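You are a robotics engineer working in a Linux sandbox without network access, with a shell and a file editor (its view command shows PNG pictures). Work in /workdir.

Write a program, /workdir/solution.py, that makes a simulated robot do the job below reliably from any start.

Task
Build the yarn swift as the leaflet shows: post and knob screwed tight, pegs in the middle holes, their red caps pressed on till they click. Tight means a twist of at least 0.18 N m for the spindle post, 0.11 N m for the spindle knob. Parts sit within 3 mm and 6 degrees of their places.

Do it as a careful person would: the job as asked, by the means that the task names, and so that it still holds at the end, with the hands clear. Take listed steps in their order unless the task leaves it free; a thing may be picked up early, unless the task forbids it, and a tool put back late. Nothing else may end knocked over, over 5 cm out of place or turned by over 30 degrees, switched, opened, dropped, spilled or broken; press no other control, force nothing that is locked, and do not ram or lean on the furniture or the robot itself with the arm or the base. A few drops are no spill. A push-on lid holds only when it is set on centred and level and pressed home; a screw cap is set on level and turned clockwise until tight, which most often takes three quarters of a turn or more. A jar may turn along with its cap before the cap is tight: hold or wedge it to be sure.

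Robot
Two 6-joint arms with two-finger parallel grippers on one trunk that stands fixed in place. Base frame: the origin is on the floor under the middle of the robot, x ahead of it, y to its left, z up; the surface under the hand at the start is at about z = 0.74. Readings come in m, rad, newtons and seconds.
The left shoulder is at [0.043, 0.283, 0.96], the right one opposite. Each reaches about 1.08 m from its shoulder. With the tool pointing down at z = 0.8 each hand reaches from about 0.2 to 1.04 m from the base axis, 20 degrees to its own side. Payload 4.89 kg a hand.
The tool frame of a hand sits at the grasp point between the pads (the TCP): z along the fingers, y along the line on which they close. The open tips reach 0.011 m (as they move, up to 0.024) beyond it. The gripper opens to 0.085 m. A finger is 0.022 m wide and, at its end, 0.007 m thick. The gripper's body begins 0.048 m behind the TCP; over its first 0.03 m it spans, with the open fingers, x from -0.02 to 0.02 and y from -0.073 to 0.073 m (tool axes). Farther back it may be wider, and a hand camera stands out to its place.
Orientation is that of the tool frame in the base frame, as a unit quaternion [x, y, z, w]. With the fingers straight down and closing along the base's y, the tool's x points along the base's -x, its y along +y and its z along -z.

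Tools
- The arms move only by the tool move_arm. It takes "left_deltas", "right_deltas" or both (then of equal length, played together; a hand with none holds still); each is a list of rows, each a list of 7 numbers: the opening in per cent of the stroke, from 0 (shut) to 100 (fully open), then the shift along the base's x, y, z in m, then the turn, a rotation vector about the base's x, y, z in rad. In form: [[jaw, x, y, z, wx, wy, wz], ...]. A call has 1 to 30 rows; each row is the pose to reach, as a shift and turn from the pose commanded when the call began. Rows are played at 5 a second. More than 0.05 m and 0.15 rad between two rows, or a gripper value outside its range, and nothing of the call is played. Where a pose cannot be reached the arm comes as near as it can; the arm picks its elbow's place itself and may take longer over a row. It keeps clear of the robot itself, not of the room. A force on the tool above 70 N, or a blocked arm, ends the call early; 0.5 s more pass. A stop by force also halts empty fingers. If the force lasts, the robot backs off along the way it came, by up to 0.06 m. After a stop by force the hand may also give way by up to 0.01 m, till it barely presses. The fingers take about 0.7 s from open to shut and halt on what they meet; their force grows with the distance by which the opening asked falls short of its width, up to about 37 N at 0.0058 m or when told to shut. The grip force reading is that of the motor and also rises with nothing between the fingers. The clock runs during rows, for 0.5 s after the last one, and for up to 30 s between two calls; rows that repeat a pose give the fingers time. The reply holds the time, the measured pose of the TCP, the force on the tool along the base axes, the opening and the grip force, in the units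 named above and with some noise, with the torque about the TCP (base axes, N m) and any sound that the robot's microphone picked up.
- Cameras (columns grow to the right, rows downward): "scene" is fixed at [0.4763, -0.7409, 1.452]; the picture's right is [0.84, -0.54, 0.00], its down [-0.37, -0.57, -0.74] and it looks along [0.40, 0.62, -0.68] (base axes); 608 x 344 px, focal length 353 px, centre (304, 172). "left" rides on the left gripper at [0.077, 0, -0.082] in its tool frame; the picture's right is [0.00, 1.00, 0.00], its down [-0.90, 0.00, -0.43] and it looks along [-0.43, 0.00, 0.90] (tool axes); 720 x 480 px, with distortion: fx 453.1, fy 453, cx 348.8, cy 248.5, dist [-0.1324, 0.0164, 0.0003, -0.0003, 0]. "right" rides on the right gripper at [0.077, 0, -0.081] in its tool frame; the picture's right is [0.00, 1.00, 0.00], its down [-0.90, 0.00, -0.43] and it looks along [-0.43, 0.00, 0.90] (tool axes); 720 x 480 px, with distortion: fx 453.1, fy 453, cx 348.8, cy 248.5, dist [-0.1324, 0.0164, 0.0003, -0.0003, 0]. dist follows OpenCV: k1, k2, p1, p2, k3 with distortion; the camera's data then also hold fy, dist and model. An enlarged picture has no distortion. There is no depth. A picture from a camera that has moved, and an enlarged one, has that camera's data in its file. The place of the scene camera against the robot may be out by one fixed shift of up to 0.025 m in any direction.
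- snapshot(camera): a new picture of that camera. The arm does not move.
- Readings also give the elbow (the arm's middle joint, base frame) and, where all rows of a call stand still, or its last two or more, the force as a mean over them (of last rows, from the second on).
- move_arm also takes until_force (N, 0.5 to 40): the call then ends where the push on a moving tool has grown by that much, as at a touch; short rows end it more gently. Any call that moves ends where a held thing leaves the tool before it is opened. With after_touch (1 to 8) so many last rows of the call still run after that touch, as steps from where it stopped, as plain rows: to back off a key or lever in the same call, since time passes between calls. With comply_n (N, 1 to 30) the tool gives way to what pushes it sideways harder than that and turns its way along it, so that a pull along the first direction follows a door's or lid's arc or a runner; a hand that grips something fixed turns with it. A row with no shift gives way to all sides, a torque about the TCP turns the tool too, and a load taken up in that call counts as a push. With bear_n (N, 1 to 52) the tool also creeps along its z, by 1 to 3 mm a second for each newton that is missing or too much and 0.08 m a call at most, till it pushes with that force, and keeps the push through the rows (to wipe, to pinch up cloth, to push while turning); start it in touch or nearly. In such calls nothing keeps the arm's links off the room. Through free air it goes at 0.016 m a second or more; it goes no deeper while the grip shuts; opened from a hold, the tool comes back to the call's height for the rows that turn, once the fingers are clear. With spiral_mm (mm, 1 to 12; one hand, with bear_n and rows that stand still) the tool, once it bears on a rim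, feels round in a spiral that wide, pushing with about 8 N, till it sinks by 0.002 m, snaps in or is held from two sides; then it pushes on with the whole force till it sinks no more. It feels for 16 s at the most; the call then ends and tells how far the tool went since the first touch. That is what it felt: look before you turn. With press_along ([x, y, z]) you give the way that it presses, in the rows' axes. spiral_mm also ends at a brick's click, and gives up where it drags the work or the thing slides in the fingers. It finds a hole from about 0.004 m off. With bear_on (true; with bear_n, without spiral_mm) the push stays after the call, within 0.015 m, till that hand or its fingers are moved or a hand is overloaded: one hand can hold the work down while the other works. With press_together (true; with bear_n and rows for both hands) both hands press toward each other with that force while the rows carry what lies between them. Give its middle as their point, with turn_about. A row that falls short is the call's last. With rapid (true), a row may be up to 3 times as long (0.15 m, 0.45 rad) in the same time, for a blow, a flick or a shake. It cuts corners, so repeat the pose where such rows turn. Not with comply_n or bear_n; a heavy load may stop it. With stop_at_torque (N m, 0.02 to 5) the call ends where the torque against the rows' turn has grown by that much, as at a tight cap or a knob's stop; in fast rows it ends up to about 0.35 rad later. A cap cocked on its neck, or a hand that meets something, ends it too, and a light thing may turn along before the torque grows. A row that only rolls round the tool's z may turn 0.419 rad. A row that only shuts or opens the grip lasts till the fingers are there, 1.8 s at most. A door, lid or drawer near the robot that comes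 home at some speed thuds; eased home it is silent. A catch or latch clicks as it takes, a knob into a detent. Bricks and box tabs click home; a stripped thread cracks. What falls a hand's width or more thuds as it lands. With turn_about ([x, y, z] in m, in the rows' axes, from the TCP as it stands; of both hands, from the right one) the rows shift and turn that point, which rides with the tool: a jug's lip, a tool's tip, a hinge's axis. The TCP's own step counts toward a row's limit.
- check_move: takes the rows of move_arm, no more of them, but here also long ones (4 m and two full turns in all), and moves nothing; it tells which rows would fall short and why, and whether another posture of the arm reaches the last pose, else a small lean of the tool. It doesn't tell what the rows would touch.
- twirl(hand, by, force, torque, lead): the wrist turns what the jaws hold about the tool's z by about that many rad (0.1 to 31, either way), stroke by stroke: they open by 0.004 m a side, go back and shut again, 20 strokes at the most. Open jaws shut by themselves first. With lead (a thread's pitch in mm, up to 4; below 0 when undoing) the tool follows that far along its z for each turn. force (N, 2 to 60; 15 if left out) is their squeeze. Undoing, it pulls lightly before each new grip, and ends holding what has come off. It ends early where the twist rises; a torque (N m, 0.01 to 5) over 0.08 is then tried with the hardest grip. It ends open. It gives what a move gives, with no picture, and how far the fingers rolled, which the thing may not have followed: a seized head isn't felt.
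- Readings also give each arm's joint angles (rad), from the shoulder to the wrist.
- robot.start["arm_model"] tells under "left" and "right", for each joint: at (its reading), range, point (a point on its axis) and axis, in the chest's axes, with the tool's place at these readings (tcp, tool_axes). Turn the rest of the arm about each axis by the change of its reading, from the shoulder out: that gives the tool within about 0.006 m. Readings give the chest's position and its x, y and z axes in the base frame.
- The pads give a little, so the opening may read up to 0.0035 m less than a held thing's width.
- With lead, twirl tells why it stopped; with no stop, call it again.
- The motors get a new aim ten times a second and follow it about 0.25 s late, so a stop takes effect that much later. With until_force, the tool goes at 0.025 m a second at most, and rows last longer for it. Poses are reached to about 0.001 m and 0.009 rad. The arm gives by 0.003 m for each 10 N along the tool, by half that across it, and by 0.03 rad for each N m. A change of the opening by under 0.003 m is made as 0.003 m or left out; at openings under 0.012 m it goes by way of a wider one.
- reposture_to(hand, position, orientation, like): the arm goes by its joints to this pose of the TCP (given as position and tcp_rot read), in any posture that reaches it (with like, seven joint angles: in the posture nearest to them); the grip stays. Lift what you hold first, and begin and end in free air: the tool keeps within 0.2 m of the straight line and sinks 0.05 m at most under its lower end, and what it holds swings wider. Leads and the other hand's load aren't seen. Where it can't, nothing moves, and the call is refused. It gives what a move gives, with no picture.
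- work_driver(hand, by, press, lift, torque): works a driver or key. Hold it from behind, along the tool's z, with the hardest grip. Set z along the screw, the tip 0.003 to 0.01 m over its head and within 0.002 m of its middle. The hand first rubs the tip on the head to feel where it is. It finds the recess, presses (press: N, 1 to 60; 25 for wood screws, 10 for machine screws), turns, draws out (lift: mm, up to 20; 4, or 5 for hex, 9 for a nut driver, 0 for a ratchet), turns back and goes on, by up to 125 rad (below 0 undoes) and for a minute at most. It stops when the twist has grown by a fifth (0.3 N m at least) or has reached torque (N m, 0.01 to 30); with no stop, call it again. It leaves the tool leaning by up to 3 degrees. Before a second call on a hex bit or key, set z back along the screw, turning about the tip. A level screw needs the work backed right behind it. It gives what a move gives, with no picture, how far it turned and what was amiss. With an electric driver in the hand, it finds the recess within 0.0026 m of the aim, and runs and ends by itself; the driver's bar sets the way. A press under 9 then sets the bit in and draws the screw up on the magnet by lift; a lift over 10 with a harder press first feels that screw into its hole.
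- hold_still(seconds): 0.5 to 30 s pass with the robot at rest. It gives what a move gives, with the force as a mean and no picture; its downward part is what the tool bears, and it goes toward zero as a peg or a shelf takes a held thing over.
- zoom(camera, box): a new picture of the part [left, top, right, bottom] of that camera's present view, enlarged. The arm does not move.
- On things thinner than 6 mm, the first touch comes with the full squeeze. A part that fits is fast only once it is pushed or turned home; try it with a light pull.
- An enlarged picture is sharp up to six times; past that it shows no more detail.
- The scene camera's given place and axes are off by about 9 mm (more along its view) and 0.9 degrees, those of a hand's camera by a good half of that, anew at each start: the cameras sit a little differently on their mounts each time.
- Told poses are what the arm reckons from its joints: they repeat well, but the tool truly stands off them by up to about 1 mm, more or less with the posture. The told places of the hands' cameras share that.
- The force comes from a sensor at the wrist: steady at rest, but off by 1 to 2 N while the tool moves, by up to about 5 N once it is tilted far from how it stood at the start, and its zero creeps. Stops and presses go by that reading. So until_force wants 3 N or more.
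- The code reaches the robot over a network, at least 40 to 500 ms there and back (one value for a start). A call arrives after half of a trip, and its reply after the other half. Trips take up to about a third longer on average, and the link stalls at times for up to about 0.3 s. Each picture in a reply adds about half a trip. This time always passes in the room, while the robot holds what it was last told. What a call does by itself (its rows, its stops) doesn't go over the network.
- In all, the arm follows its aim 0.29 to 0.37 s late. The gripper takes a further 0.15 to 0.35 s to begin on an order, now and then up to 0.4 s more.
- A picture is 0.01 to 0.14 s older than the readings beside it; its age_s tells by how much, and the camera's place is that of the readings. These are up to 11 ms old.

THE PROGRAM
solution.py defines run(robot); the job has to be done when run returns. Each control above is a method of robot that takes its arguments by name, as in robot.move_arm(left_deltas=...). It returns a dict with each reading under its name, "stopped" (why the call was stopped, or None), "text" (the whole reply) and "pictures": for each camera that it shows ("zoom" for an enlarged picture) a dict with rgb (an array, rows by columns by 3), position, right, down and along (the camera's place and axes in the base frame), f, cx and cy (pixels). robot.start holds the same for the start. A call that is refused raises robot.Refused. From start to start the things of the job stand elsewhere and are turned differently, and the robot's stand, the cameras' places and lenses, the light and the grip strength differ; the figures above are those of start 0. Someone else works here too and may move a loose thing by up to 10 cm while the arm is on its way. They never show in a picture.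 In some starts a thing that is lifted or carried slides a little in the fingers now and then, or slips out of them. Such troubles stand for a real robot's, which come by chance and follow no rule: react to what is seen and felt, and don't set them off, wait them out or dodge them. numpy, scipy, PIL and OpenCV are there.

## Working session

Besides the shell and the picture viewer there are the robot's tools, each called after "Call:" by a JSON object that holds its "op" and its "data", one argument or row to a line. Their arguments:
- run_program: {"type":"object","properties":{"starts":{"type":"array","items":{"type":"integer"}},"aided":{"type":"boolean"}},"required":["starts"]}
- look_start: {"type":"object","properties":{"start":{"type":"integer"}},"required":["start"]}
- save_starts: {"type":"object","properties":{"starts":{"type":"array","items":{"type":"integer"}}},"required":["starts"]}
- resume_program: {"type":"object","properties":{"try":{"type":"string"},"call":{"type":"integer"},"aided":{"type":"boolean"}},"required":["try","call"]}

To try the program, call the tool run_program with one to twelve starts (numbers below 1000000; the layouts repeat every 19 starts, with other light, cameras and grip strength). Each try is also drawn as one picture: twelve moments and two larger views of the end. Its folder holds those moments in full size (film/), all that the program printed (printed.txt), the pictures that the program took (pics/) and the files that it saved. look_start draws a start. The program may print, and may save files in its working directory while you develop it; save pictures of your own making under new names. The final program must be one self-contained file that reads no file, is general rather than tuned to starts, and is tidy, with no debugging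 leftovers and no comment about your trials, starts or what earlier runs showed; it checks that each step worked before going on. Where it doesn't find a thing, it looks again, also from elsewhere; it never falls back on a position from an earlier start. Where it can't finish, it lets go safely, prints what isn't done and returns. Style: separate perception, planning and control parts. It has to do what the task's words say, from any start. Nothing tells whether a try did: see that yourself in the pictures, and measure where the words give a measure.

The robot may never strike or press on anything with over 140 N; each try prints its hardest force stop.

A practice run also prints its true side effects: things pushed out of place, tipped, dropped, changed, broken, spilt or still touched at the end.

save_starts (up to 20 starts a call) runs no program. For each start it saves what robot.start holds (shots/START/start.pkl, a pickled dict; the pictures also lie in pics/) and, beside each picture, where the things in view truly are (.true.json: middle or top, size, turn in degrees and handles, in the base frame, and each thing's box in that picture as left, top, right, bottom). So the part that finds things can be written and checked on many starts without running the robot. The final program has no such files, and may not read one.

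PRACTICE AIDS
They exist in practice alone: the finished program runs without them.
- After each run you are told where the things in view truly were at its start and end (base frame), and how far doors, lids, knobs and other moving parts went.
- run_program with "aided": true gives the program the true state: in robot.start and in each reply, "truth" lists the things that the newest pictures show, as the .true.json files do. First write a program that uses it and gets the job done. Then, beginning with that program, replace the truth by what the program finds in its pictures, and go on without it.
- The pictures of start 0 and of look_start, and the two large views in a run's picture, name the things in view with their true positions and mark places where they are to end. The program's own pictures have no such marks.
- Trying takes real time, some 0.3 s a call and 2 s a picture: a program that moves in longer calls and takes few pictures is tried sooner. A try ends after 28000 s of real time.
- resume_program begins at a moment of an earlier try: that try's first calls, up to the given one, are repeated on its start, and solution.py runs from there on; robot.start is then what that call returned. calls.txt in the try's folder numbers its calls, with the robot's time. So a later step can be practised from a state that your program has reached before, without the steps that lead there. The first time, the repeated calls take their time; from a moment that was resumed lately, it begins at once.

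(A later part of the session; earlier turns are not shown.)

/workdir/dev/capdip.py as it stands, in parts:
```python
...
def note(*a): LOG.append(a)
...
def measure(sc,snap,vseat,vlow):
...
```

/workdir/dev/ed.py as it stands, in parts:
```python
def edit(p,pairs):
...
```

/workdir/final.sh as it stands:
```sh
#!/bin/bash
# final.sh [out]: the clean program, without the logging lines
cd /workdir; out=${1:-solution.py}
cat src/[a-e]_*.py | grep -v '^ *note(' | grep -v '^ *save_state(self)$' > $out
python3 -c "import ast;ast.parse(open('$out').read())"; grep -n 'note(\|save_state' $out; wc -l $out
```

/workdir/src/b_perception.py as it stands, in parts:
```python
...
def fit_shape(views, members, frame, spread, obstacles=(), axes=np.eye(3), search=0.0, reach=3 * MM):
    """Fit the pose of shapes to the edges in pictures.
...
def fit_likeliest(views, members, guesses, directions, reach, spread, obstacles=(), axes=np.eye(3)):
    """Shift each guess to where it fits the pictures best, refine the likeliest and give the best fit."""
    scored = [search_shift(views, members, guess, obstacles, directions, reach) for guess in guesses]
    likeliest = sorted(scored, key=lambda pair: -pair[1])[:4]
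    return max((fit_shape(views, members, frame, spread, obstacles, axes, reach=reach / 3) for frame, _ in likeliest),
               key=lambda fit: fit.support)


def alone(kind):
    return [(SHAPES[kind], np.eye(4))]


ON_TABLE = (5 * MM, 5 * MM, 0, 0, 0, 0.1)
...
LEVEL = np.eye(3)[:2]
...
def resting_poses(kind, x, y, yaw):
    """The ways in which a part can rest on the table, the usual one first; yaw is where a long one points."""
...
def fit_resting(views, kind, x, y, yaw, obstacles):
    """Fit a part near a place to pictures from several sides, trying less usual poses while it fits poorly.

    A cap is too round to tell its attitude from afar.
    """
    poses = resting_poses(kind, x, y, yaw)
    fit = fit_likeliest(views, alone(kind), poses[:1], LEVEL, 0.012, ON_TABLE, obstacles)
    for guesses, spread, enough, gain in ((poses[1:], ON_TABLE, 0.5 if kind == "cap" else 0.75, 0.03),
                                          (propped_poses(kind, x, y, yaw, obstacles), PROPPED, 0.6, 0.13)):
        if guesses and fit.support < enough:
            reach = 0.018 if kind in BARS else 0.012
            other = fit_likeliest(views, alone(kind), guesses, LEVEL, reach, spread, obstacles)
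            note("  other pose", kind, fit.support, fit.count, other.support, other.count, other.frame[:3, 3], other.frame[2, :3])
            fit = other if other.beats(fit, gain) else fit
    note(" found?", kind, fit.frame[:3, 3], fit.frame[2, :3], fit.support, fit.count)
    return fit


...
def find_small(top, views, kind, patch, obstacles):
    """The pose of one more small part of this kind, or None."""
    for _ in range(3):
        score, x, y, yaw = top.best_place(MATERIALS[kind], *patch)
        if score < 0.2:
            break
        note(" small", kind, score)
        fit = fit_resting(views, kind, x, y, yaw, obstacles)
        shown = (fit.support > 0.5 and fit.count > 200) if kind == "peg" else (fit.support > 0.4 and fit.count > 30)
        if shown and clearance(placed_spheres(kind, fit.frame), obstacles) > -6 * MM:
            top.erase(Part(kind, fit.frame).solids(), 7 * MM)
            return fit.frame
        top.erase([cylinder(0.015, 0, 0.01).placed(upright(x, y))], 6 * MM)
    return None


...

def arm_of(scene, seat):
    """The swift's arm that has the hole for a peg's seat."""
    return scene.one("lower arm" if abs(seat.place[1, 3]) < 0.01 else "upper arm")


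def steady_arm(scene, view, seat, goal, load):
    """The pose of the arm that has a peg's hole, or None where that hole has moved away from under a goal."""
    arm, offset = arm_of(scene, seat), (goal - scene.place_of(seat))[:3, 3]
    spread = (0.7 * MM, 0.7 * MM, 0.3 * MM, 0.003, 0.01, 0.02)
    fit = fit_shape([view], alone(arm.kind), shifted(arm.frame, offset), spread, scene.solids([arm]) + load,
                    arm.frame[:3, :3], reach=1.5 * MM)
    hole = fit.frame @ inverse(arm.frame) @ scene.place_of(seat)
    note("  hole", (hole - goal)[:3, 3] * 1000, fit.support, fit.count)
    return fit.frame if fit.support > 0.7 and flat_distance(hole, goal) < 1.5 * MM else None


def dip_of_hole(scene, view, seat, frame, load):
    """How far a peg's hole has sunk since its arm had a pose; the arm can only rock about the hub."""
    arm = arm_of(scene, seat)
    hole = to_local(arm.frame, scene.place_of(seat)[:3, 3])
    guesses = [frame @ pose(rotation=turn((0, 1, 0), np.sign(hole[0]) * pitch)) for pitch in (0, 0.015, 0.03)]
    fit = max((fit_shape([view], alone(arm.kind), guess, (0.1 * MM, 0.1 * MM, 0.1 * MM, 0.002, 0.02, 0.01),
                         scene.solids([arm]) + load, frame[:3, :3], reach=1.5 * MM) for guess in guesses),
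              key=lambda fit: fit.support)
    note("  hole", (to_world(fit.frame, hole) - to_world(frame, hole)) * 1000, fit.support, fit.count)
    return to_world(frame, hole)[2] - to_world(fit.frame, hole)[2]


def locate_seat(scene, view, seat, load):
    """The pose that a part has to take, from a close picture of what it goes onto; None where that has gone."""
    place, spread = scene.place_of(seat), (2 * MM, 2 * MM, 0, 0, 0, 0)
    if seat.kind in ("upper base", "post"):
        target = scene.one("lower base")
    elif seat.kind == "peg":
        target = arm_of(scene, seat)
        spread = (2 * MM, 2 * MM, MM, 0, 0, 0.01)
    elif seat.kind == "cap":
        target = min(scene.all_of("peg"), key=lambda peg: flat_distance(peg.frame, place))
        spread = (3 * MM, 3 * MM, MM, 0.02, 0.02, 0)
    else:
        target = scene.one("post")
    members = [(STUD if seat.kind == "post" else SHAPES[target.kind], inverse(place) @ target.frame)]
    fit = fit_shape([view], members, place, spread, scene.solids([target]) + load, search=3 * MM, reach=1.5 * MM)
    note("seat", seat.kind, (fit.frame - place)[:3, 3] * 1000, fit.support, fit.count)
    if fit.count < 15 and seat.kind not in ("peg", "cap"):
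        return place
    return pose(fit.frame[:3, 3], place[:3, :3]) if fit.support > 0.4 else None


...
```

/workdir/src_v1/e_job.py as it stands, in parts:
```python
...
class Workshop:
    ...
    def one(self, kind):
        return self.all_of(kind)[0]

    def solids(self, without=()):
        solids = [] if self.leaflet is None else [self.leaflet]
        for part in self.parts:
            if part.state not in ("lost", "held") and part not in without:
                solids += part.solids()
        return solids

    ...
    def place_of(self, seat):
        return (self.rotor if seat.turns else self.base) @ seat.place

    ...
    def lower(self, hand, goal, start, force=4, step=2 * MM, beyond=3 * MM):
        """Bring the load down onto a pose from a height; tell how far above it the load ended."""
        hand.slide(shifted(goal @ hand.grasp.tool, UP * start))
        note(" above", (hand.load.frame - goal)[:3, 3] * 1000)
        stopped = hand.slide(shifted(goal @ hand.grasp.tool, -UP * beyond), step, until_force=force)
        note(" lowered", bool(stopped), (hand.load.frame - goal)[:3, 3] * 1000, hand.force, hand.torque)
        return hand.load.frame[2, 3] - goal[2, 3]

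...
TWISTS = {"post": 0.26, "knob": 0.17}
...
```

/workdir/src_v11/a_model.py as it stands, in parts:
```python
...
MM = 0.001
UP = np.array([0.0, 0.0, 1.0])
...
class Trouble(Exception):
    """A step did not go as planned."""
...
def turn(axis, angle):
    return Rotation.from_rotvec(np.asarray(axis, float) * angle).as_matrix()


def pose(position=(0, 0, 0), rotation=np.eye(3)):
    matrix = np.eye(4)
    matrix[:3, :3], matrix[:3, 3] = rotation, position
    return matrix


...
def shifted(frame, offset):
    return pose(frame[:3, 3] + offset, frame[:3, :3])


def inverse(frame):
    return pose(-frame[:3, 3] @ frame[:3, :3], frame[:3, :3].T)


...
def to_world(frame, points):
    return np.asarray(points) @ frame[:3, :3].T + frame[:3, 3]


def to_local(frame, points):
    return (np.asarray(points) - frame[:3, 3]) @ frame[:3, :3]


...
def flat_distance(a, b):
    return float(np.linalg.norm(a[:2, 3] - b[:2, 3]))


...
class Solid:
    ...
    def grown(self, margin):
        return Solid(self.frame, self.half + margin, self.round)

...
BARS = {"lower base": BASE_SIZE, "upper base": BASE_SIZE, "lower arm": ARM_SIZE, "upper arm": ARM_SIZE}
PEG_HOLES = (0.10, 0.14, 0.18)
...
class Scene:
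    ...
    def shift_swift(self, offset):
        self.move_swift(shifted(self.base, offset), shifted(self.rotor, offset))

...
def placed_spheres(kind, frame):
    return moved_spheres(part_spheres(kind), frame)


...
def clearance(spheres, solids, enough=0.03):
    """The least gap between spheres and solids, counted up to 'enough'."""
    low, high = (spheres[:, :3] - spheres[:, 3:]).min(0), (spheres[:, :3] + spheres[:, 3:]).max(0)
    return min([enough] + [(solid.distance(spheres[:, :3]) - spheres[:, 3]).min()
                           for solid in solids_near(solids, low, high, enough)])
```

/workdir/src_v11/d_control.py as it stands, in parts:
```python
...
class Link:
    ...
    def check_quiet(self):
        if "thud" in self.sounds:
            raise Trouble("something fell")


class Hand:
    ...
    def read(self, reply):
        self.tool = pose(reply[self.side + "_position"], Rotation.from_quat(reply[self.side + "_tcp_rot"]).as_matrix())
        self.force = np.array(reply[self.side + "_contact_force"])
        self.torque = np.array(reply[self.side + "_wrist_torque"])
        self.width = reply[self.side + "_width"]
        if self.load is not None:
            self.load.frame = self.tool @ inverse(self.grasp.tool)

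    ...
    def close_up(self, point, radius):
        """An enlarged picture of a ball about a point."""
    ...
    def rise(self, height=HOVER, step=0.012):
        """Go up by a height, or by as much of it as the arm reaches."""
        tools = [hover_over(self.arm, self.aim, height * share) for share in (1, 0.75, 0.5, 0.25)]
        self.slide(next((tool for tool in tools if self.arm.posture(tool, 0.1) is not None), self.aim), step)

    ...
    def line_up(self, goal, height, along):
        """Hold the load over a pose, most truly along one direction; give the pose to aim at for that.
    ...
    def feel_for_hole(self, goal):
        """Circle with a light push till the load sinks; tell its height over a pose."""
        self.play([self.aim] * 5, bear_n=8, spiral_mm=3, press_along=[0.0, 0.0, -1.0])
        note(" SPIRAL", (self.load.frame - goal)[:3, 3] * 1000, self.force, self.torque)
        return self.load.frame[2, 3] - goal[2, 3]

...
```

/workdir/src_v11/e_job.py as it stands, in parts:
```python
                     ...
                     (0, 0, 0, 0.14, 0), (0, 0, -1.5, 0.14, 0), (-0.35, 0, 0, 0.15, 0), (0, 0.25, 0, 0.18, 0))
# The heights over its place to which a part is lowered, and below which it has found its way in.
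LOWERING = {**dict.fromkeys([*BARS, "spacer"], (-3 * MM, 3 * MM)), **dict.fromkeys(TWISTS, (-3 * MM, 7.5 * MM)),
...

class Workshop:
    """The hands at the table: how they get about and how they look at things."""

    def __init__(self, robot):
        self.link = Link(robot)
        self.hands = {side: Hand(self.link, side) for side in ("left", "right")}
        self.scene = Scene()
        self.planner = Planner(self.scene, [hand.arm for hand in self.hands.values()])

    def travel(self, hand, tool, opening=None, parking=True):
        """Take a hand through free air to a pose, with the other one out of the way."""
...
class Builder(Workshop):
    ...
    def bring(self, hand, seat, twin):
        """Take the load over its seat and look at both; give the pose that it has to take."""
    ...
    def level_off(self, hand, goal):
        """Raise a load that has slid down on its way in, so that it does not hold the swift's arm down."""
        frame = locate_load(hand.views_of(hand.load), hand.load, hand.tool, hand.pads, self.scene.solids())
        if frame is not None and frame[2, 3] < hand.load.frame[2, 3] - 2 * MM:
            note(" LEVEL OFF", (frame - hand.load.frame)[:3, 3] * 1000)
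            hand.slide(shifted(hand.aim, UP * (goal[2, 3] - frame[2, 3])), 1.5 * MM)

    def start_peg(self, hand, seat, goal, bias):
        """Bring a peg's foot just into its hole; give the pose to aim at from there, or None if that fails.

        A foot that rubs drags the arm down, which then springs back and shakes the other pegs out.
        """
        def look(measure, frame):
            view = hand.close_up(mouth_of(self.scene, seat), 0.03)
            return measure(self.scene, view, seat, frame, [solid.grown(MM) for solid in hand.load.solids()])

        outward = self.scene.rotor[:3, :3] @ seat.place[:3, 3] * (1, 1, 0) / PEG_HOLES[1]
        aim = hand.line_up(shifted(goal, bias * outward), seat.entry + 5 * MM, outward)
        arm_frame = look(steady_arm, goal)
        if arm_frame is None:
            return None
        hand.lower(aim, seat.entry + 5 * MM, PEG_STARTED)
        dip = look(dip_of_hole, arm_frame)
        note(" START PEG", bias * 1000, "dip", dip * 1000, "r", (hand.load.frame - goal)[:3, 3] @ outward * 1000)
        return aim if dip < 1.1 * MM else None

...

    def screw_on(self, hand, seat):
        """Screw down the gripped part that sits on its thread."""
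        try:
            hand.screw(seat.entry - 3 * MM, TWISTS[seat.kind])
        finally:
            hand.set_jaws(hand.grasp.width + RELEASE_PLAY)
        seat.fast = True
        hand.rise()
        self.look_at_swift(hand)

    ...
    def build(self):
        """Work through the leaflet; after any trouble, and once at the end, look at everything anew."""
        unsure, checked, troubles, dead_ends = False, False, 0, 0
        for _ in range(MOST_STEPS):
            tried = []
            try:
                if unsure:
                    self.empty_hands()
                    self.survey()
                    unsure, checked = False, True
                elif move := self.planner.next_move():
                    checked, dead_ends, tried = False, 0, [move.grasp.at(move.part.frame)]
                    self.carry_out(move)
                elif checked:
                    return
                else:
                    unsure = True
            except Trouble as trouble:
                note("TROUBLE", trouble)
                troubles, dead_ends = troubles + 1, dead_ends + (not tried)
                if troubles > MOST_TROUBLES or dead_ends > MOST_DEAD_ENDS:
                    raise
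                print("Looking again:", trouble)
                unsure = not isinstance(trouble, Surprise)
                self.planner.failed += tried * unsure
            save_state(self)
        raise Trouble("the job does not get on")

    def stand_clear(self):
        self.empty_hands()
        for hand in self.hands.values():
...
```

```bash
cd /workdir
python3 - <<'E'
exec(open('/workdir/dev/ed.py').read())
edit('src/e_job.py',[
(('# The heights over its place to which a part is lowered','\n\nclass Workshop'),
'''# The height over its place below which a part has found its way in.
SEATED = {**dict.fromkeys([*BARS, "spacer"], 3 * MM), **dict.fromkeys(TWISTS, 7.5 * MM), "washer": 8 * MM}
# The heights over its place at which a peg or a cap has just started on its way in, and at which it is let go.
EASING = {"peg": (11.5 * MM, 0.7 * MM), "cap": (4.5 * MM, 1.8 * MM)}
# How far outward of the middle a peg or a cap is aimed, attempt by attempt: on the inner side it jams.
BIASES = (0.35 * MM, 0.05 * MM, 0.6 * MM, 0.2 * MM, 0.45 * MM)
MOST_STEPS, MOST_TROUBLES, MOST_DEAD_ENDS = 120, 20, 3
'''),
(('    def start_peg(self','    def screw_on(self'),
'''    def ease_in(self, hand, seat, goal, bias):
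        """Lower a peg or a cap toward its pose while the arm under it is watched; tell whether it goes in.

        One that rubs drags the arm down, which then springs back and shakes the other pegs out.
        """
        def look(measure, frame):
            view = hand.close_up(hole_under(self.scene, seat), 0.03)
            return measure(self.scene, view, seat, frame, [solid.grown(MM) for solid in hand.load.solids()])

        above, (started, end) = seat.entry + 5 * MM, EASING[seat.kind]
        outward = self.scene.rotor[:3, :3] @ seat.place[:3, 3] * (1, 1, 0) / PEG_HOLES[1]
        aim = hand.line_up(shifted(goal, bias * outward), above, outward)
        arm_frame = look(steady_arm, goal)
        if arm_frame is None:
            return False
        hand.lower(aim, above, started)
        note(" START", seat.kind, bias * 1000, "r", (hand.load.frame - goal)[:3, 3] @ outward * 1000)
        if look(dip_of_hole, arm_frame) > 1.1 * MM:
            return False
        short = hand.lower(aim, started, end)
        self.level_off(hand, shifted(aim, UP * end))
        return short < started - MM and look(dip_of_hole, arm_frame) < 2.4 * MM

    def lower_into(self, hand, seat, goal):
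        """Lower a part of the swift's middle toward its pose, feeling for the way; tell whether it goes in."""
        short = hand.lower(goal, seat.entry + 5 * MM, -3 * MM)
        for _ in range(2):
            short = hand.feel_for_hole(goal) if short > SEATED[seat.kind] else short
        if short < seat.entry:
            self.scene.shift_swift((hand.load.frame - goal)[:3, 3] * (1, 1, 0))
        return short < SEATED[seat.kind]

    def insert(self, hand, move):
        """Lower the load into its seat, looking again where it misses; give the pose that it has there."""
        seat, delicate = move.seat, move.seat.kind in EASING
        twin = pose(rotation=(inverse(self.scene.place_of(seat)) @ move.goal)[:3, :3])
        for bias in BIASES if delicate else (0, 0, 0):
            goal = self.bring(hand, seat, twin)
            if self.ease_in(hand, seat, goal, bias) if delicate else self.lower_into(hand, seat, goal):
                return goal
            note(" AGAIN")
            hand.rise(goal[2, 3] + seat.entry + 0.02 - hand.load.frame[2, 3], 2 * MM)
            self.link.check_quiet()
        raise Trouble(f"the {seat.kind} does not go into its seat")

'''),
('''                troubles, dead_ends = troubles + 1, dead_ends + (not tried)
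                if troubles > MOST_TROUBLES or dead_ends > MOST_DEAD_ENDS:
                    raise
                print("Looking again:", trouble)
                unsure = not isinstance(trouble, Surprise)
                self.planner.failed += tried * unsure
''','''                unsure = not isinstance(trouble, Surprise)
                troubles, dead_ends = troubles + unsure, dead_ends + (not tried)
                if troubles > MOST_TROUBLES or dead_ends > MOST_DEAD_ENDS:
                    raise
                print("Looking again:", trouble)
                self.planner.failed += tried
'''),
])
edit('src/b_perception.py',[
(('def arm_of(scene, seat):','def locate_seat('),
'''def arm_of(scene, seat):
    """The swift's arm under the seat of a peg or a cap."""
    return scene.one("lower arm" if abs(seat.place[1, 3]) < 0.01 else "upper arm")


def hole_under(scene, seat):
    """The mouth of the arm's hole under the seat of a peg or a cap."""
    return np.append(scene.place_of(seat)[:2, 3], arm_of(scene, seat).frame[2, 3] + ARM_HEIGHT)


def steady_arm(scene, view, seat, goal, load):
    """The pose of the arm under a seat, or None where that seat has moved away from under a goal."""
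    arm, offset = arm_of(scene, seat), (goal - scene.place_of(seat))[:3, 3]
    spread = (0.7 * MM, 0.7 * MM, 0.3 * MM, 0.003, 0.01, 0.02)
    fit = fit_shape([view], alone(arm.kind), shifted(arm.frame, offset), spread, scene.solids([arm]) + load,
                    arm.frame[:3, :3], reach=1.5 * MM)
    place = fit.frame @ inverse(arm.frame) @ scene.place_of(seat)
    note("  hole", (place - goal)[:3, 3] * 1000, fit.support, fit.count)
    allowed = 1.5 * MM if seat.kind == "peg" else 3 * MM
    return fit.frame if fit.support > 0.7 and flat_distance(place, goal) < allowed else None


def dip_of_hole(scene, view, seat, frame, load):
    """How far the hole under a seat has sunk since its arm had a pose; the arm can only rock about the hub."""
    arm = arm_of(scene, seat)
    hole = to_local(arm.frame, hole_under(scene, seat))
    guesses = [frame @ pose(rotation=turn((0, 1, 0), np.sign(hole[0]) * pitch)) for pitch in (0, 0.015, 0.03)]
    fit = max((fit_shape([view], alone(arm.kind), guess, (0.1 * MM, 0.1 * MM, 0.1 * MM, 0.002, 0.02, 0.01),
                         scene.solids([arm]) + load, frame[:3, :3], reach=1.5 * MM) for guess in guesses),
              key=lambda fit: fit.support)
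    note("  DIP", seat.kind, (to_world(frame, hole) - to_world(fit.frame, hole)) * 1000, fit.support, fit.count)
    return to_world(frame, hole)[2] - to_world(fit.frame, hole)[2]


'''),
])
E
grep -n 'failed' src/c_planning.py; grep -n 'LOWERING\|PEG_STARTED\|PEG_BIASES' src/*.py exp/{note,nat,go,drops,force}.py dev/*.py; sed -n '/^class Planner/,$p' src/c_planning.py
```

```text
108:    def __init__(self, solids, table_edge, failed=()):
109:        self.solids, self.table_edge, self.failed = list(solids), table_edge, failed
115:        return Room(solids, self.table_edge, self.failed)
120:                   for other in self.failed)
539:    failed: list = field(default_factory=list)      # the tool's poses in grasps that have led to trouble
543:        return Room(self.scene.solids(without) + WALLS + list(more), self.scene.table_edge, self.failed)
class Planner:
    """Decides from the scene what to move next, with which arm and to where."""

    scene: Scene
    arms: list
    failed: list = field(default_factory=list)      # the tool's poses in grasps that have led to trouble
    spared: list = field(default_factory=list)      # solids in which nothing may be put down

    def room(self, without=(), more=()):
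        return Room(self.scene.solids(without) + WALLS + list(more), self.scene.table_edge, self.failed)

    def seat_for(self, part):
        return next(seat for seat in self.scene.seats if seat.kind == part.kind and seat.part is None)

    def built_before(self, seat, rotor):
        """The solids of all that has yet to be built before a seat has its turn, for a pose of the swift's arms."""
        earlier = self.scene.seats[:self.scene.seats.index(seat)]
        return [solid for other in earlier if other.part is None
                for solid in Part(other.kind, (rotor if other.turns else self.scene.base) @ other.place).solids()]

    def supposing(self, offset=np.zeros(3), angle=0.0):
        """A planner for a copy of the scene in which the swift is shifted and its arms are turned."""
        scene = copy.deepcopy(self.scene)
        scene.move_swift(shifted(scene.base, offset), shifted(scene.rotor @ upright(0, 0, 0, angle), offset))
        return replace(self, scene=scene)

    def site_cost(self, site, overhang=-0.01):
        """How hard it is to reach a swift at a pose; its foot may pass the table's edge by an overhang."""
        if seat_spheres(self.scene.seats[:2], site)[:, 0].min() < self.scene.table_edge - overhang:
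            return np.inf
        peg_arm = min(self.arms, key=lambda arm: np.linalg.norm(arm.shoulder - self.scene.one("rack").frame[:3, 3]))
        holes = sorted(to_world(site, HOLE_PLACES), key=lambda hole: -hole[1])
        return 12 * (sum(stretch(arm, site[:3, 3]) for arm in self.arms) + max(stretch(peg_arm, hole) for hole in holes)
                     + max(stretch(arm, hole, 0.84) for arm, hole in zip(np.repeat(self.arms, 2), holes)))

    def choose_site(self):
        """The pose of the swift: in easy reach, clear of what is fixed, with few parts in the way."""
        scene = self.scene
        bars = [seat for seat in scene.seats if seat.kind in BARS]
        movable = [part for part in scene.in_state("loose") if part.kind not in ("washer", "peg")]
        fixed = scene.solids(movable)
        best = (np.inf, None)
        for x, y, yaw in itertools.product(np.arange(0.11, 0.2, 0.015) + scene.table_edge, np.arange(-0.12, 0.11, 0.02),
                                           np.radians([30, 45, 60, 120, 135, 150])):
            site = upright(x, y, yaw=yaw)
            cost = self.site_cost(site)
            if cost < best[0]:
                cost += 40 * (0.07 - clearance(seat_spheres(bars, site), fixed, 0.07))
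                cost += 0.25 * sum(clearance(seat_spheres(bars[:2], site), part.solids()) < 0.025
                                   for part in movable if part.kind != "lower base")
                best = min(best, (cost, site), key=lambda option: option[0])
        if best[1] is None:
            raise Trouble("there is no room for the swift")
        return best[1]

    def to_seat(self, part, seat, options=None, room=None):
        """The best way to put a part into a seat, or None; options are the ways to take it."""
        room = room or self.room([part])
        options = options or picks(self.arms, room, part, grasps_to_seat(part))
        place = shifted(self.scene.place_of(seat), UP * (8 * MM if part.kind == "washer" else 0))
        goals = [(twin, flat_distance(part.frame, place)) for twin in twins(part.kind, place)]
        return plan_move(options, room, part, goals, seat.entry + 0.02, seat)

    def handy_at(self, part, frame):
        """Tell whether a part could go from this pose into its seat when its turn comes."""
        seat, there = self.seat_for(part), Part(part.kind, frame)
        room = self.room([part], self.built_before(seat, self.scene.rotor))
        if stands(there):
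            options = itertools.islice(picks(self.arms, room, there, grasps_to_seat(there)), 40)
            return any(self.to_seat(there, seat, [option], room) for option in options)
        options = itertools.islice(picks(self.arms, room, there, from_above(toppled_grasps(there))), 10)
        places = self.scene.stores("peg") if part.kind == "peg" else [upright(*frame[:2, 3])]
        goals = [(twin, 0.0) for place in places for twin in twins(part.kind, place)]
        return any(plan_move([option], room, there, goals, HOVER) for option in options)

    def keep_off(self, part):
        """What a part that is put by has to keep away from: the other things and the swift's ground."""
        bar = box((-ARM_LENGTH / 2, -BASE_WIDTH / 2, 0), (ARM_LENGTH / 2, BASE_WIDTH / 2, 0.1))
        ground = [bar.placed(site @ upright(0, 0, 0, yaw))
                  for site in (self.scene.base, self.scene.site) for yaw in (0, np.pi / 2)]
        return self.scene.solids([part]) + ground + self.spared

    def free_spots(self, part, poses_at, options):
        """Poses to put a part by in, with their costs, the best first; poses_at gives those for an x and y."""
        solids, edge, arms = self.keep_off(part), self.scene.table_edge, {arm for _, arm, _ in options}
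        spots = []
        for x, y in itertools.product(np.arange(edge + 0.04, 0.96, 0.03), np.arange(-0.66, 0.7, 0.03)):
            reach = min(stretch(arm, np.array([x, y])) for arm in arms)
            for frame in poses_at(x, y) if reach < 0.02 else []:
                spheres = placed_spheres(part.kind, frame)
                margin = spheres[:, 0].min() - edge
                gap = clearance(spheres, solids, 0.06) if margin > 0.015 else 0
                if gap > 0.02:
                    distance = np.linalg.norm((x, y) - part.frame[:2, 3])
                    spots.append((frame, 2 * distance + 30 * reach + 25 * (0.06 - gap) + 8 * max(0, 0.07 - margin)))
        return sorted(spots, key=lambda spot: spot[1])

    def to_spot(self, part, options, spots):
        """The best way to lift a part to one of some spots from which it can be taken further, or None."""
        handy = (spot for spot in spots[:150] if self.handy_at(part, spot[0]))
        while some := list(itertools.islice(handy, 6)):
            goals = [(twin, cost) for frame, cost in some for twin in twins(part.kind, frame)]
            if move := plan_move(options, self.room([part]), part, goals, HOVER):
                return move
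        return None

    def put_by(self, part, options=None):
        """The best way to lift a part to a handier place, or None; one that cannot be stood up is laid on its side."""
        def standing(x, y):
            return [upright(x, y, yaw=yaw) for yaw in (np.arange(6) * np.pi / 6 if part.kind in BARS else [0.0])]

        def on_its_side(x, y):
            return [resting(part.kind, x, y, yaw, np.pi / 2) for yaw in np.arange(8) * np.pi / 4]

        def ways(grasps):
            return options or list(itertools.islice(picks(self.arms, self.room([part]), part, grasps), 60))

        move, grasps = None, grasps_to_table(part)
        if righting := ways(from_above(grasps)):
            holes = [(hole, 0.0) for hole in self.scene.stores("peg")]
            spots = holes if part.kind == "peg" else self.free_spots(part, standing, righting)
            move = self.to_spot(part, righting, spots)
        if move is None and not stands(part) and part.kind not in BARS and (turning := ways(grasps)):
            move = self.to_spot(part, turning, self.free_spots(part, on_its_side, turning))
        return move

    def put_back(self, arm, part, grasp):
        """A way to get a held part out of the hand: to where it came from, or to some free place; or None."""
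        options, goals = [(0.0, arm, grasp)], [(twin, 0.0) for twin in twins(part.kind, part.origin)]
        return plan_move(options, self.room(), part, goals, HOVER) or self.put_by(part, options)

    def drag(self, part):
        """The shortest way to pull a bar over the table to a handier place, or None."""
        room, solids = self.room([part]), self.keep_off(part)
        options = list(itertools.islice(picks(self.arms, room, part, grasps_to_drag(part), lifted=False), 12))
        least = min(0.008, clearance(placed_spheres(part.kind, part.frame), room.solids) - MM)
        shifts = itertools.product((0.04, 0.07, 0.11, 0.16, 0.22), (0, 0.25, -0.25, 0.5, -0.5),
                                   np.arange(12) * np.pi / 6 if options else [])
        for length, yaw, direction in sorted(shifts, key=lambda shift: shift[0] + 0.15 * abs(shift[1])):
            goal = shifted(part.frame @ upright(0, 0, 0, yaw), length * heading(direction))
            way, spheres = line_between(part.frame, goal, 0.015, 0.06), placed_spheres(part.kind, goal)
            if (spheres[:, 0].min() < self.scene.table_edge - 0.02 or clearance(spheres, solids) < 0.025
                    or any(clearance(placed_spheres(part.kind, frame), room.solids) < least for frame in way)
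                    or not self.handy_at(part, goal)):
                continue
            for cost, arm, grasp in options:
                if free_way(arm, room, grasp, way):
                    return Move(part, arm, grasp, goal, cost, drag=way)
        return None

    def nudge(self, part):
        """The shortest way to push a part with shut fingers to where there is room to take it, or None."""
        room, spheres = self.room([part]).above(part.ground()), placed_spheres(part.kind, part.frame)
        axis = long_axis(part.kind, part.frame)
        directions = np.arctan2(axis[1], axis[0]) + np.pi / 8 * np.array([0, 8, *range(1, 8), *range(9, 16)])
        for length, direction in itertools.product((0.04, 0.07, 0.11), directions):
            offset = length * heading(direction)
            if (any(runs_into(spheres, offset, [solid], 2 * MM) for solid in room.solids)
                    or (spheres[:, 0] + offset[0]).min() < self.scene.table_edge + 0.03):
                continue
            way = line_between(part.frame, shifted(part.frame, (length + 0.012) * heading(direction)), 0.015)
            options = itertools.islice(picks(self.arms, room, part, pushes(part, direction), lifted=False), 8)
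            moves = (Move(part, arm, grasp, way[-1], cost, drag=way) for cost, arm, grasp in options
                     if free_way(arm, room, grasp, way))
            if (move := next(moves, None)) and self.would_free(part, push=offset):
                return move
        return None

    def ways_to_take_over(self, part, giver, grasp):
        """Poses in which one hand can hold a bar up for the other, each with the other's arm and grasp."""
        taker = next(arm for arm in self.arms if arm is not giver)
        held_up = [pose((x, 0, 1.1), turn(UP, yaw) @ turn((0, 1, 0), pitch)) for x in (0.55, 0.65)
                   for yaw in np.arange(12) * np.pi / 6 for pitch in (1.2, -1.2, np.pi / 2, -np.pi / 2, 1.95, -1.95)]
        seconds = [second for second in upright_grasps(part.kind, (0.6, -0.6), BAR_OFFSETS)[::-1]
                   if second.opening > second.width + 0.012]
        options = [(posture_cost(giver, frame @ grasp.tool), frame) for frame in held_up]
        options = [(cost + posture_cost(taker, frame @ second.tool) + second.cost, frame, second)
                   for cost, frame in options if cost < 1.2 for second in seconds]
        room = self.room([part])
        for cost, frame, second in sorted(options, key=lambda option: option[0]):
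            if cost == np.inf:
                return
            giving, taking = ([tool, drawn_back(tool)] for tool in (frame @ grasp.tool, frame @ second.tool))
            bar = placed_spheres(part.kind, frame)
            if clearance(bar, room.solids) < 0.02 or path_cost(giver, room, giving, grasp.opening) > 0:
                continue
            body = [solid for tool in giving for solid in arm_as_solids(giver, giver.posture(tool), grasp.opening)]
            links = link_solids(giver, giver.posture(giving[0])) + link_solids(taker, taker.posture(taking[0]))
            if path_cost(taker, self.room([part], body), taking, second.opening) == 0 and clearance(bar, links) > 0.015:
                yield frame, taker, second

    def hand_over(self, part):
        """The way to turn an overturned bar up by passing it from hand to hand, or None."""
        tried = []
        for cost, arm, grasp in itertools.islice(picks(self.arms, self.room([part]), part, toppled_grasps(part)), 30):
            for frame, taker, second in itertools.islice(self.ways_to_take_over(part, arm, grasp), 2):
                if (taker, second) not in tried and (partner := self.put_by(part, [(0.0, taker, second)])):
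                    return Move(part, arm, grasp, frame, cost, partner=partner)
                tried.append((taker, second))
        return None

    def shift(self, part):
        if part.kind not in BARS:
            return self.put_by(part)
        if part.frame[2, 2] < 0.7:
            return self.hand_over(part)
        return self.put_by(part) or (self.drag(part) if stands(part) else None)

    def arms_at(self, rotor):
        """The solids of all that turns on the spindle, for a pose of the swift's arms."""
        return [solid for seat in self.scene.built(True) for solid in Part(seat.kind, rotor @ seat.place).solids()]

    def spin(self, angle):
        """A way to nudge the swift's arms round with open fingers astride one of them, or None."""
        seats = self.scene.built(True)
        parts = [seat.part for seat in seats]
        rotors = turns_of(self.scene.rotor, 0, angle)
        around = self.scene.solids(self.scene.in_state("built"))
        if any(clearance(seat_spheres(seats, rotor), around) < 5 * MM for rotor in rotors[1:]):
            return None
        after = self.room(parts, self.arms_at(rotors[-1]))
        for radius, seat in itertools.product((0.185, 0.075), seats[:2]):
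            grasps = upright_grasps(seat.kind, TILTS, (radius, -radius))
            for cost, arm, grasp in picks(self.arms, self.room([seat.part]), seat.part, grasps, lifted=False):
                beyond = angle + np.sign(angle) * (grasp.opening - grasp.width) / 2 / (radius + FINGER_HALF_WIDTH)
                way = [rotor @ seat.place for rotor in turns_of(self.scene.rotor, 0, beyond) + rotors[-1:]]
                tools = drag_tools(grasp, way)
                if (path_cost(arm, self.room(parts), tools, grasp.opening)
                        + descent_cost(arm, after, tools[-1], grasp.opening, HOVER) < np.inf):
                    return Move(seat.part, arm, grasp, way[-1], cost, seat, way)
        return None

    def align_arms(self, allowed):
        """The move that turns the swift's arms back over its foot, or None."""
        askew = wrap(yaw_of(self.scene.rotor) - yaw_of(self.scene.base), np.pi)
        return self.spin(np.clip(-askew, -0.8, 0.8)) if abs(askew) > allowed else None

    def swift_spheres(self):
        return np.vstack([placed_spheres(part.kind, part.frame) for part in self.scene.in_state("built")])

    def in_the_way(self, offset):
        """The things that the swift would meet on a shift over the table."""
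        spheres = self.swift_spheres()
        return [part for part in self.scene.in_state("loose") + self.scene.in_state("fixed")
                if runs_into(spheres, offset, part.solids(), 8 * MM)]

    def tow(self, offset):
        """The next move for shifting the whole swift, or None: of a thing in its way, or of the swift itself.

        It is pulled by the uppermost part that is fast on its axis.
        """
        built, met = self.scene.in_state("built"), self.in_the_way(offset)
        if (any(part.state == "fixed" for part in met)
                or runs_into(self.swift_spheres(), offset, self.room(self.scene.parts).solids, 0.02)):
            return None
        if met:
            spared = [solid.placed(pose(offset)) for part in built for solid in part.solids()]
            moves = [replace(self, spared=spared).shift(part) for part in met]
            return moves[0] if all(moves) else None
        seat = [seat for seat in self.scene.built(False) if seat.fast and seat.kind not in ("washer", "spacer")][-1]
        way = line_between(seat.part.frame, shifted(seat.part.frame, offset), 0.015)
        grasps = grasps_to_tow(seat.part)
        options = picks(self.arms, self.room([seat.part]), seat.part, grasps, lifted=False, in_sight=0)
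        for cost, arm, grasp in itertools.islice(options, 20):
            if free_way(arm, self.room(built), grasp, way):
                return Move(seat.part, arm, grasp, way[-1], cost, seat, way)
        return None

    def offsets_aside(self, lengths):
        """Shifts of the swift; those that are short, meet nothing and keep it in reach come first."""
        offsets = [length * heading(i * np.pi / 8) for length in lengths for i in range(16) if self.scene.built(False)]
        costs = [self.site_cost(shifted(self.scene.base, offset), 0.03) + 10 * np.linalg.norm(offset)
                 + len(self.in_the_way(offset)) for offset in offsets]
        return [offsets[i] for i in np.argsort(costs) if costs[i] < np.inf]

    def way_home(self):
        """A move toward getting a swift that stands aside back to its site, or None."""
        offset = (self.scene.site - self.scene.base)[:3, 3]
        if np.linalg.norm(offset) < 0.03 or not self.scene.built(False):
            return None
        home = self.supposing(offset)
        for part, same in zip(self.scene.parts, home.scene.parts):
            if part.state == "loose" and home.covered(same) and not self.covered(part):
                return self.shift(part)
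        return self.tow(offset)

    def covered(self, part, rotor=None):
        """Tell whether the swift would keep the hands from a part when its turn comes, with its arms at a pose."""
        rotor = self.scene.rotor if rotor is None else rotor
        coming = self.built_before(self.seat_for(part), rotor)
        room = self.room([part] + [seat.part for seat in self.scene.built(True)], coming + self.arms_at(rotor))
        return not any(picks(self.arms, room, part, grasps_to_table(part)))

    def would_free(self, part, push=np.zeros(3), **change):
        """Tell whether a part could be taken after a push, a shift of the swift or a turn of its arms."""
        then = self.supposing(**change)
        same = then.scene.parts[self.scene.parts.index(part)]
        same.frame = shifted(same.frame, push)
        return bool(then.to_seat(same, then.seat_for(same)) or then.shift(same))

    def ways_to_free(self, part):
        """Moves that make a part handier, the simplest first; None stands for one that cannot be made."""
        yield self.shift(part)
        angles = (0.0, 0.4, -0.75, -0.4, 0.75) if self.scene.built(True) else ()
        for angle in sorted(angles, key=abs)[1:]:
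            if self.would_free(part, angle=angle):
                yield self.spin(angle)
        spheres = placed_spheres(part.kind, part.frame)
        gaps = [(clearance(spheres, other.solids(), 0.1), other) for other in self.scene.in_state("loose")
                if other is not part and other.kind != "washer" and not (other.kind == "peg" and stands(other))]
        near = [pair for pair in sorted(gaps, key=lambda pair: pair[0]) if pair[0] < 0.1]
        for gap, other in near:
            yield replace(self, spared=[solid.grown(gap) for solid in part.solids()]).shift(other)
        if self.scene.built(False) and clearance(self.swift_spheres(), part.solids(), 0.1) < 0.1:
            for offset in self.offsets_aside((0.045, 0.07, 0.10)):
                if part not in self.in_the_way(offset) and any(self.would_free(part, offset=offset, angle=angle)
                                                               for angle in angles[::2] or [0.0]):
                    yield self.tow(offset)
        yield self.nudge(part)
        yield from (self.nudge(other) for gap, other in near if gap < 0.02)

    def free_up(self, part):
        if move := next(filter(None, self.ways_to_free(part)), None):
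            return move
        raise Trouble(f"there is no way to take the {part.kind}")

    def uncover(self, kind):
        """The move that pulls the swift aside from whatever leans on it or lies under it."""
        at_home = flat_distance(self.scene.base, self.scene.site) < 0.03
        for offset in self.offsets_aside((0.07, 0.10)) if at_home else ():
            if move := self.tow(offset):
                return move
        raise Trouble(f"a {kind} is missing")

    def clear_ground(self, seat):
        """A move that has to come before a seat is filled, or None.

        The foot needs its ground, the arms must not cover what is still needed, and they have to
        stand over the foot so that it bears the push on the caps.
        """
        scene = self.scene
        loose = [part for part in scene.in_state("loose") if part.kind != seat.kind or part.kind not in BARS]
        if seat in scene.seats[:2]:
            foot = seat_spheres([other for other in scene.seats[:2] if other.part is None], scene.base)
            for part in loose:
                if clearance(foot, part.solids()) < 0.02:
                    return self.free_up(part)
        askew = wrap(yaw_of(scene.rotor) - yaw_of(scene.base), np.pi)
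        if seat.kind == "lower arm" or abs(askew) > 0.2:
            for part in loose:
                if part.kind not in BARS and self.covered(part, scene.base) and (move := self.shift(part)):
                    return move
        if seat.kind not in ("peg", "cap"):
            return None
        return self.align_arms(0.2 if any(other.kind == "peg" for other in scene.built(True)) else 0.045)

    def ways_to(self, seat, arms, obstacles=()):
        """Moves that bring a hand to the part that sits in a seat, the easiest first."""
        room = self.room([seat.part], obstacles)
        for cost, arm, grasp in picks(arms, room, seat.part, grasps_to_seat(seat.part), lifted=False):
            yield Move(seat.part, arm, grasp, seat.part.frame, cost, seat)

    def pressing(self, seat):
        """The move that presses a cap and the opposite one with both hands, which keeps the arms level; or None."""
        opposite = max(self.scene.steps[-1], key=lambda other: flat_distance(other.place, seat.place))
        left, right = sorted((seat, opposite), key=lambda one: -one.part.frame[1, 3])
        for move in itertools.islice(self.ways_to(left, self.arms[:1]), 20):
            tool = move.grasp.at(left.part.frame)
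            taken = [solid.grown(0.025) for stop in (tool, hover_over(move.arm, tool, HOVER))
                     for solid in arm_as_solids(move.arm, move.arm.posture(stop), move.grasp.opening)]
            if partner := next(self.ways_to(right, self.arms[1:], taken), None):
                return replace(move, partner=partner)
        return None

    def fastening(self, seat):
        """The move that screws down or presses home what already sits in a seat."""
        move = (self.pressing(seat) or self.way_home()) if seat.kind == "cap" else None
        if move := move or next(self.ways_to(seat, self.arms), None) or self.way_home():
            return move
        raise Trouble(f"there is no way to get at the {seat.kind}")

    def next_move(self):
        """The move that takes the job on, or None when it is done."""
        unfinished = self.scene.open_seats()
        if not unfinished:
            return self.align_arms(0.075)
        seats = [seat for seat in unfinished if seat.part is None]
        if not seats:
            return self.fastening(min(unfinished, key=lambda seat: seat.presses))
        parts = [part for part in self.scene.all_of(seats[0].kind) if part.state == "loose"]
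        if not parts:
            return self.uncover(seats[0].kind)
        return (self.clear_ground(seats[0]) or cheapest(self.to_seat(part, seat) for part in parts for seat in seats)
                or self.way_home() or self.free_up(parts[0]))


def free_way(arm, room, grasp, way):
    """Tell whether a hand can take a part along a way over the table and leave it at the end."""
    tools = drag_tools(grasp, way)
    return (path_cost(arm, room, tools, grasp.width)
            + descent_cost(arm, room, tools[-1], min(grasp.opening, grasp.width + RELEASE_PLAY), HOVER) < np.inf)


def turns_of(frame, start, end):
    """A frame turned about its own z from one angle to another, in small steps."""
    return [frame @ upright(0, 0, 0, yaw) for yaw in np.linspace(start, end, int(abs(end - start) / 0.04) + 2)]


def drag_tools(grasp, way):
    """The tool's poses that take a bar along a way over the table; a lean is given up bit by bit."""
    tip, shares = change_between(np.eye(4), grasp.tip), np.linspace(1, 0, len(way))
    return [frame @ changed(np.eye(4), tip * share) @ grasp.tool for frame, share in zip(way, shares)]
```

```bash
cd /workdir && sed -n '100,135p' src/c_planning.py; grep -n 'def picks' -A32 src/c_planning.py; cat dev/first.py; ls dev; nproc
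```

```text
    for solid in solids_near(solids, np.minimum(points.min(0), eye), np.maximum(points.max(0), eye), margin):
        seen &= ~solid.hides(eye, points, margin)
    return seen.mean()


class Room:
    """What an arm has to keep clear of."""

    def __init__(self, solids, table_edge, failed=()):
        self.solids, self.table_edge, self.failed = list(solids), table_edge, failed

    def above(self, ground):
        """The room for taking something off a ground; the fingers may come close to what lies no higher."""
        solids = [solid.placed(pose(-UP * 6 * MM)) if solid.frame[2, 3] + solid.extent()[2] < ground + 3 * MM else solid
                  for solid in self.solids]
        return Room(solids, self.table_edge, self.failed)

    def penalty(self, tool):
        """What it costs to try a pose that is much like one that has led to trouble."""
        return sum(flat_distance(tool, other) < 0.02 and np.linalg.norm(change_between(tool, other)[3:]) < 0.3
                   for other in self.failed)

    def gap(self, arm, posture, carried):
        """The least gap to things; the table counts with a bonus, as its height is known well."""
        spheres = arm.spheres(posture, carried)
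        over = spheres[spheres[:, 0] + spheres[:, 3] > self.table_edge]
        above = (over[:, 2] - over[:, 3]).min(initial=np.inf) - TABLE_Z
        return clearance(spheres, self.solids) if above > 0.5 * MM else -1.0

    def gap_along(self, arm, tools, carried):
        """The least gap over some tool poses; below zero where one is out of reach."""
        postures = [arm.posture(tool) for tool in tools]
        if any(posture is None for posture in postures) or np.ptp(postures, axis=0).max() > 1.5:
            return -1.0
        least = np.inf
        for posture in postures:
455:def picks(arms, room, part, grasps, lifted=True, in_sight=0.55):
456-    """The ways to take a part that are in reach, in sight and free, as cost, arm and grasp, the easiest first."""
457-    points = placed_spheres(part.kind, part.frame)[:, :3]
458-    room = room.above(part.ground()) if part.state == "loose" else room
459-    tools = [(grasp, grasp.at(part.frame)) for grasp in grasps]
460-    options = [(posture_cost(arm, tool) + grasp.cost + room.penalty(tool), arm, grasp, tool)
461-               for arm in arms for grasp, tool in tools]
462-    for cost, arm, grasp, tool in sorted(options, key=lambda option: option[0]):
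463-        if cost == np.inf:
464-            return
465-        if share_in_sight(hover_over(arm, tool, HOVER), points, room.solids) < in_sight:
466-            continue
467-        load = placed_spheres(part.kind, inverse(grasp.tool)) if lifted else np.empty((0, 4))
468-        cost += descent_cost(arm, room, tool, grasp.opening, HOVER, load)
469-        if cost < np.inf:
470-            yield cost, arm, grasp
471-
472-
473-def best_goal(arm, room, grasp, goals, rise):
474-    """The cost and pose of the best of the goals for a part in this grasp; goals come with costs of their own."""
475-    options = [(posture_cost(arm, goal @ grasp.tool) + cost, goal) for goal, cost in goals]
476-    best = (np.inf, None)
477-    for cost, goal in sorted(options, key=lambda option: option[0])[:16]:
478-        if cost >= best[0] - 0.1:
479-            break
480-        tool = shifted(goal @ grasp.tool, UP * grasp.drop)
481-        cost += descent_cost(arm, room, tool, grasp.width + RELEASE_PLAY, rise)
482-        best = min(best, (cost, goal), key=lambda option: option[0])
483-    return best
484-
485-
486-@dataclass
487-class Move:
# offline first look: first.py RUN...
exec(open('/workdir/dev/sv.py').read())
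def job(run):
    global note
    w=state(run,states(run)[0]); n=[]; note=lambda *a:n.append(' '.join(str(round(x,2)) if isinstance(x,float) else str(x) for x in a))
    vs=[v for v in views(run,0,states(run)[0],w) if v.lens.any()]
    s=Scene(); t=time.time(); s.leaflet=find_leaflet(vs); find_fixtures(s,vs,[p.frame for p in w.scene.all_of('washer')]); find_lost(s,vs)
    odd=[(p.kind,None if p.frame is None else p.frame[2,:3].round(1)) for p in s.parts if p.frame is None or (p.frame[2,2]<.99 and p.kind!='post')]
    return f'== {run} {len(vs)} views {time.time()-t:.0f}s ODD {odd}\n'+'\n'.join(x for x in n if 'other' in x and 'post' not in x)
if __name__=='__main__':
    from multiprocessing import Pool
    with Pool(2) as P: print('\n'.join(P.map(job,sys.argv[1:],1)))
at.py
cal.pkl
cal0.py
capdip.py
capfit.py
capopt.py
chk.py
clean.py
col.py
core0.py
dbg.py
dims.py
dims2.py
dip.py
draw.py
ed.py
fake.py
first.py
fitpeg.py
insp.py
last.py
layouts.pkl
lg.sh
lint.py
meas.py
mos.py
pegstat.py
plan.py
sim.py
st.py
sv.py
t1.py
t2.py
t3.py
t4.py
t5.py
t6.py
tilt.py
topple.py
x50.py
x54.py
zm.py
2
```

```bash
cd /workdir && python3 - <<'E'
exec(open('/workdir/dev/ed.py').read())
edit('src/b_perception.py',[
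('''    poses = resting_poses(kind, x, y, yaw)
    fit = fit_likeliest(views, alone(kind), poses[:1], LEVEL, 0.012, ON_TABLE, obstacles)
''','''    def best_of(guesses, reach, spread):
        best = fit_likeliest(views, alone(kind), guesses, LEVEL, reach, spread, obstacles)
        has_room = kind in BARS or clearance(placed_spheres(kind, best.frame), obstacles) > -6 * MM
        return best if has_room else replace(best, support=0.0)

    poses = resting_poses(kind, x, y, yaw)
    fit = best_of(poses[:1], 0.012, ON_TABLE)
'''),
('''            reach = 0.018 if kind in BARS else 0.012
            other = fit_likeliest(views, alone(kind), guesses, LEVEL, reach, spread, obstacles)
''','''            other = best_of(guesses, 0.018 if kind in BARS else 0.012, spread)
'''),
('''        shown = (fit.support > 0.5 and fit.count > 200) if kind == "peg" else (fit.support > 0.4 and fit.count > 30)
        if shown and clearance(placed_spheres(kind, fit.frame), obstacles) > -6 * MM:
''','''        if (fit.support > 0.5 and fit.count > 200) if kind == "peg" else (fit.support > 0.4 and fit.count > 30):
'''),
])
E
./final.sh /tmp/f.py && python3 dev/lint.py /tmp/f.py; time python3 dev/first.py 055_start{19,20,21,22,23,24,25,26,27,28,29,30} 2>&1 | cut -c1-200
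```

```text
2886 /tmp/f.py
undefined set()
attrs never read set()
[(40, 'fit_shape'), (35, 'calibrate'), (27, 'visible_edges'), (25, 'carry_out'), (25, 'build'), (24, 'route'), (22, 'ways_to_take_over'), (21, 'tow')]
== 055_start19 8 views 14s ODD []
  other pose upper base 0.72 532 0.56 615 [0.73 0.01 0.76] [ 0.  0. -1.]
  other pose lower arm 0.72 945 0.62 906 [0.82 0.45 0.76] [ 0.  0. -1.]
== 055_start20 8 views 14s ODD []
  other pose lower base 0.75 439 0.49 312 [0.65 0.16 0.77] [ 0.  0. -1.]
== 055_start21 8 views 14s ODD []
  other pose upper base 0.74 660 0.56 763 [ 0.75 -0.08  0.76] [ 0.  0. -1.]
  other pose upper arm 0.74 907 0.66 971 [ 0.81 -0.43  0.76] [ 0.  0. -1.]
== 055_start22 8 views 14s ODD []
  other pose lower base 0.72 830 0.46 685 [ 0.87 -0.04  0.76] [0. 1. 0.]
  other pose lower arm 0.62 1011 0.57 976 [0.9  0.53 0.76] [-0.  0. -1.]
== 055_start23 8 views 15s ODD []
  other pose lower base 0.72 825 0.44 654 [ 0.9  -0.02  0.76] [0. 1. 0.]
  other pose upper base 0.66 713 0.5 822 [ 0.82 -0.12  0.76] [ 0.  0. -1.]
  other pose lower arm 0.69 1056 0.66 1020 [0.72 0.45 0.76] [ 0.  0. -1.]
  other pose knob 0.74 78 0.56 113 [ 0.67 -0.    0.76] [-1.  0.  0.]
== 055_start24 8 views 13s ODD []
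  other pose upper arm 0.73 968 0.66 1020 [ 0.94 -0.45  0.76] [ 0.  0. -1.]
== 055_start25 8 views 16s ODD []
  other pose lower base 0.73 813 0.38 613 [ 0.91 -0.1   0.77] [ 0.   -0.5  -0.87]
  other pose upper base 0.61 531 0.48 615 [0.72 0.03 0.76] [ 0.  0. -1.]
  other pose lower arm 0.59 1009 0.55 972 [0.91 0.46 0.76] [ 0.  0. -1.]
  other pose lower arm 0.59 1009 0.63 1004 [0.91 0.46 0.74] [ 0.   -0.01  1.  ]
  other pose spacer 0.72 325 0.34 212 [0.83 0.07 0.76] [-1.  0.  0.]
== 055_start26 8 views 13s ODD []
  other pose lower base 0.75 811 0.46 658 [0.85 0.04 0.77] [ 0.   -0.5  -0.87]
  other pose lower arm 0.74 919 0.68 887 [0.94 0.49 0.76] [ 0.  0. -1.]
== 055_start27 8 views 14s ODD []
  other pose upper base 0.74 464 0.55 551 [ 0.71 -0.04  0.76] [ 0.  0. -1.]
  other pose lower arm 0.72 967 0.65 945 [0.93 0.43 0.76] [ 0.  0. -1.]
== 055_start28 8 views 13s ODD []

== 055_start29 8 views 16s ODD []
  other pose upper base 0.75 663 0.56 751 [ 0.79 -0.02  0.76] [ 0.  0. -1.]
  other pose lower arm 0.72 1049 0.66 1007 [0.88 0.49 0.76] [ 0.  0. -1.]
== 055_start30 8 views 16s ODD []
  other pose upper base 0.66 405 0.47 467 [ 0.68 -0.08  0.76] [ 0.  0. -1.]
  other pose knob 0.69 144 0.54 202 [0.7  0.2  0.76] [-1. -0.  0.]
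real	1m28.225s
user	2m50.156s
sys	0m2.395s
```

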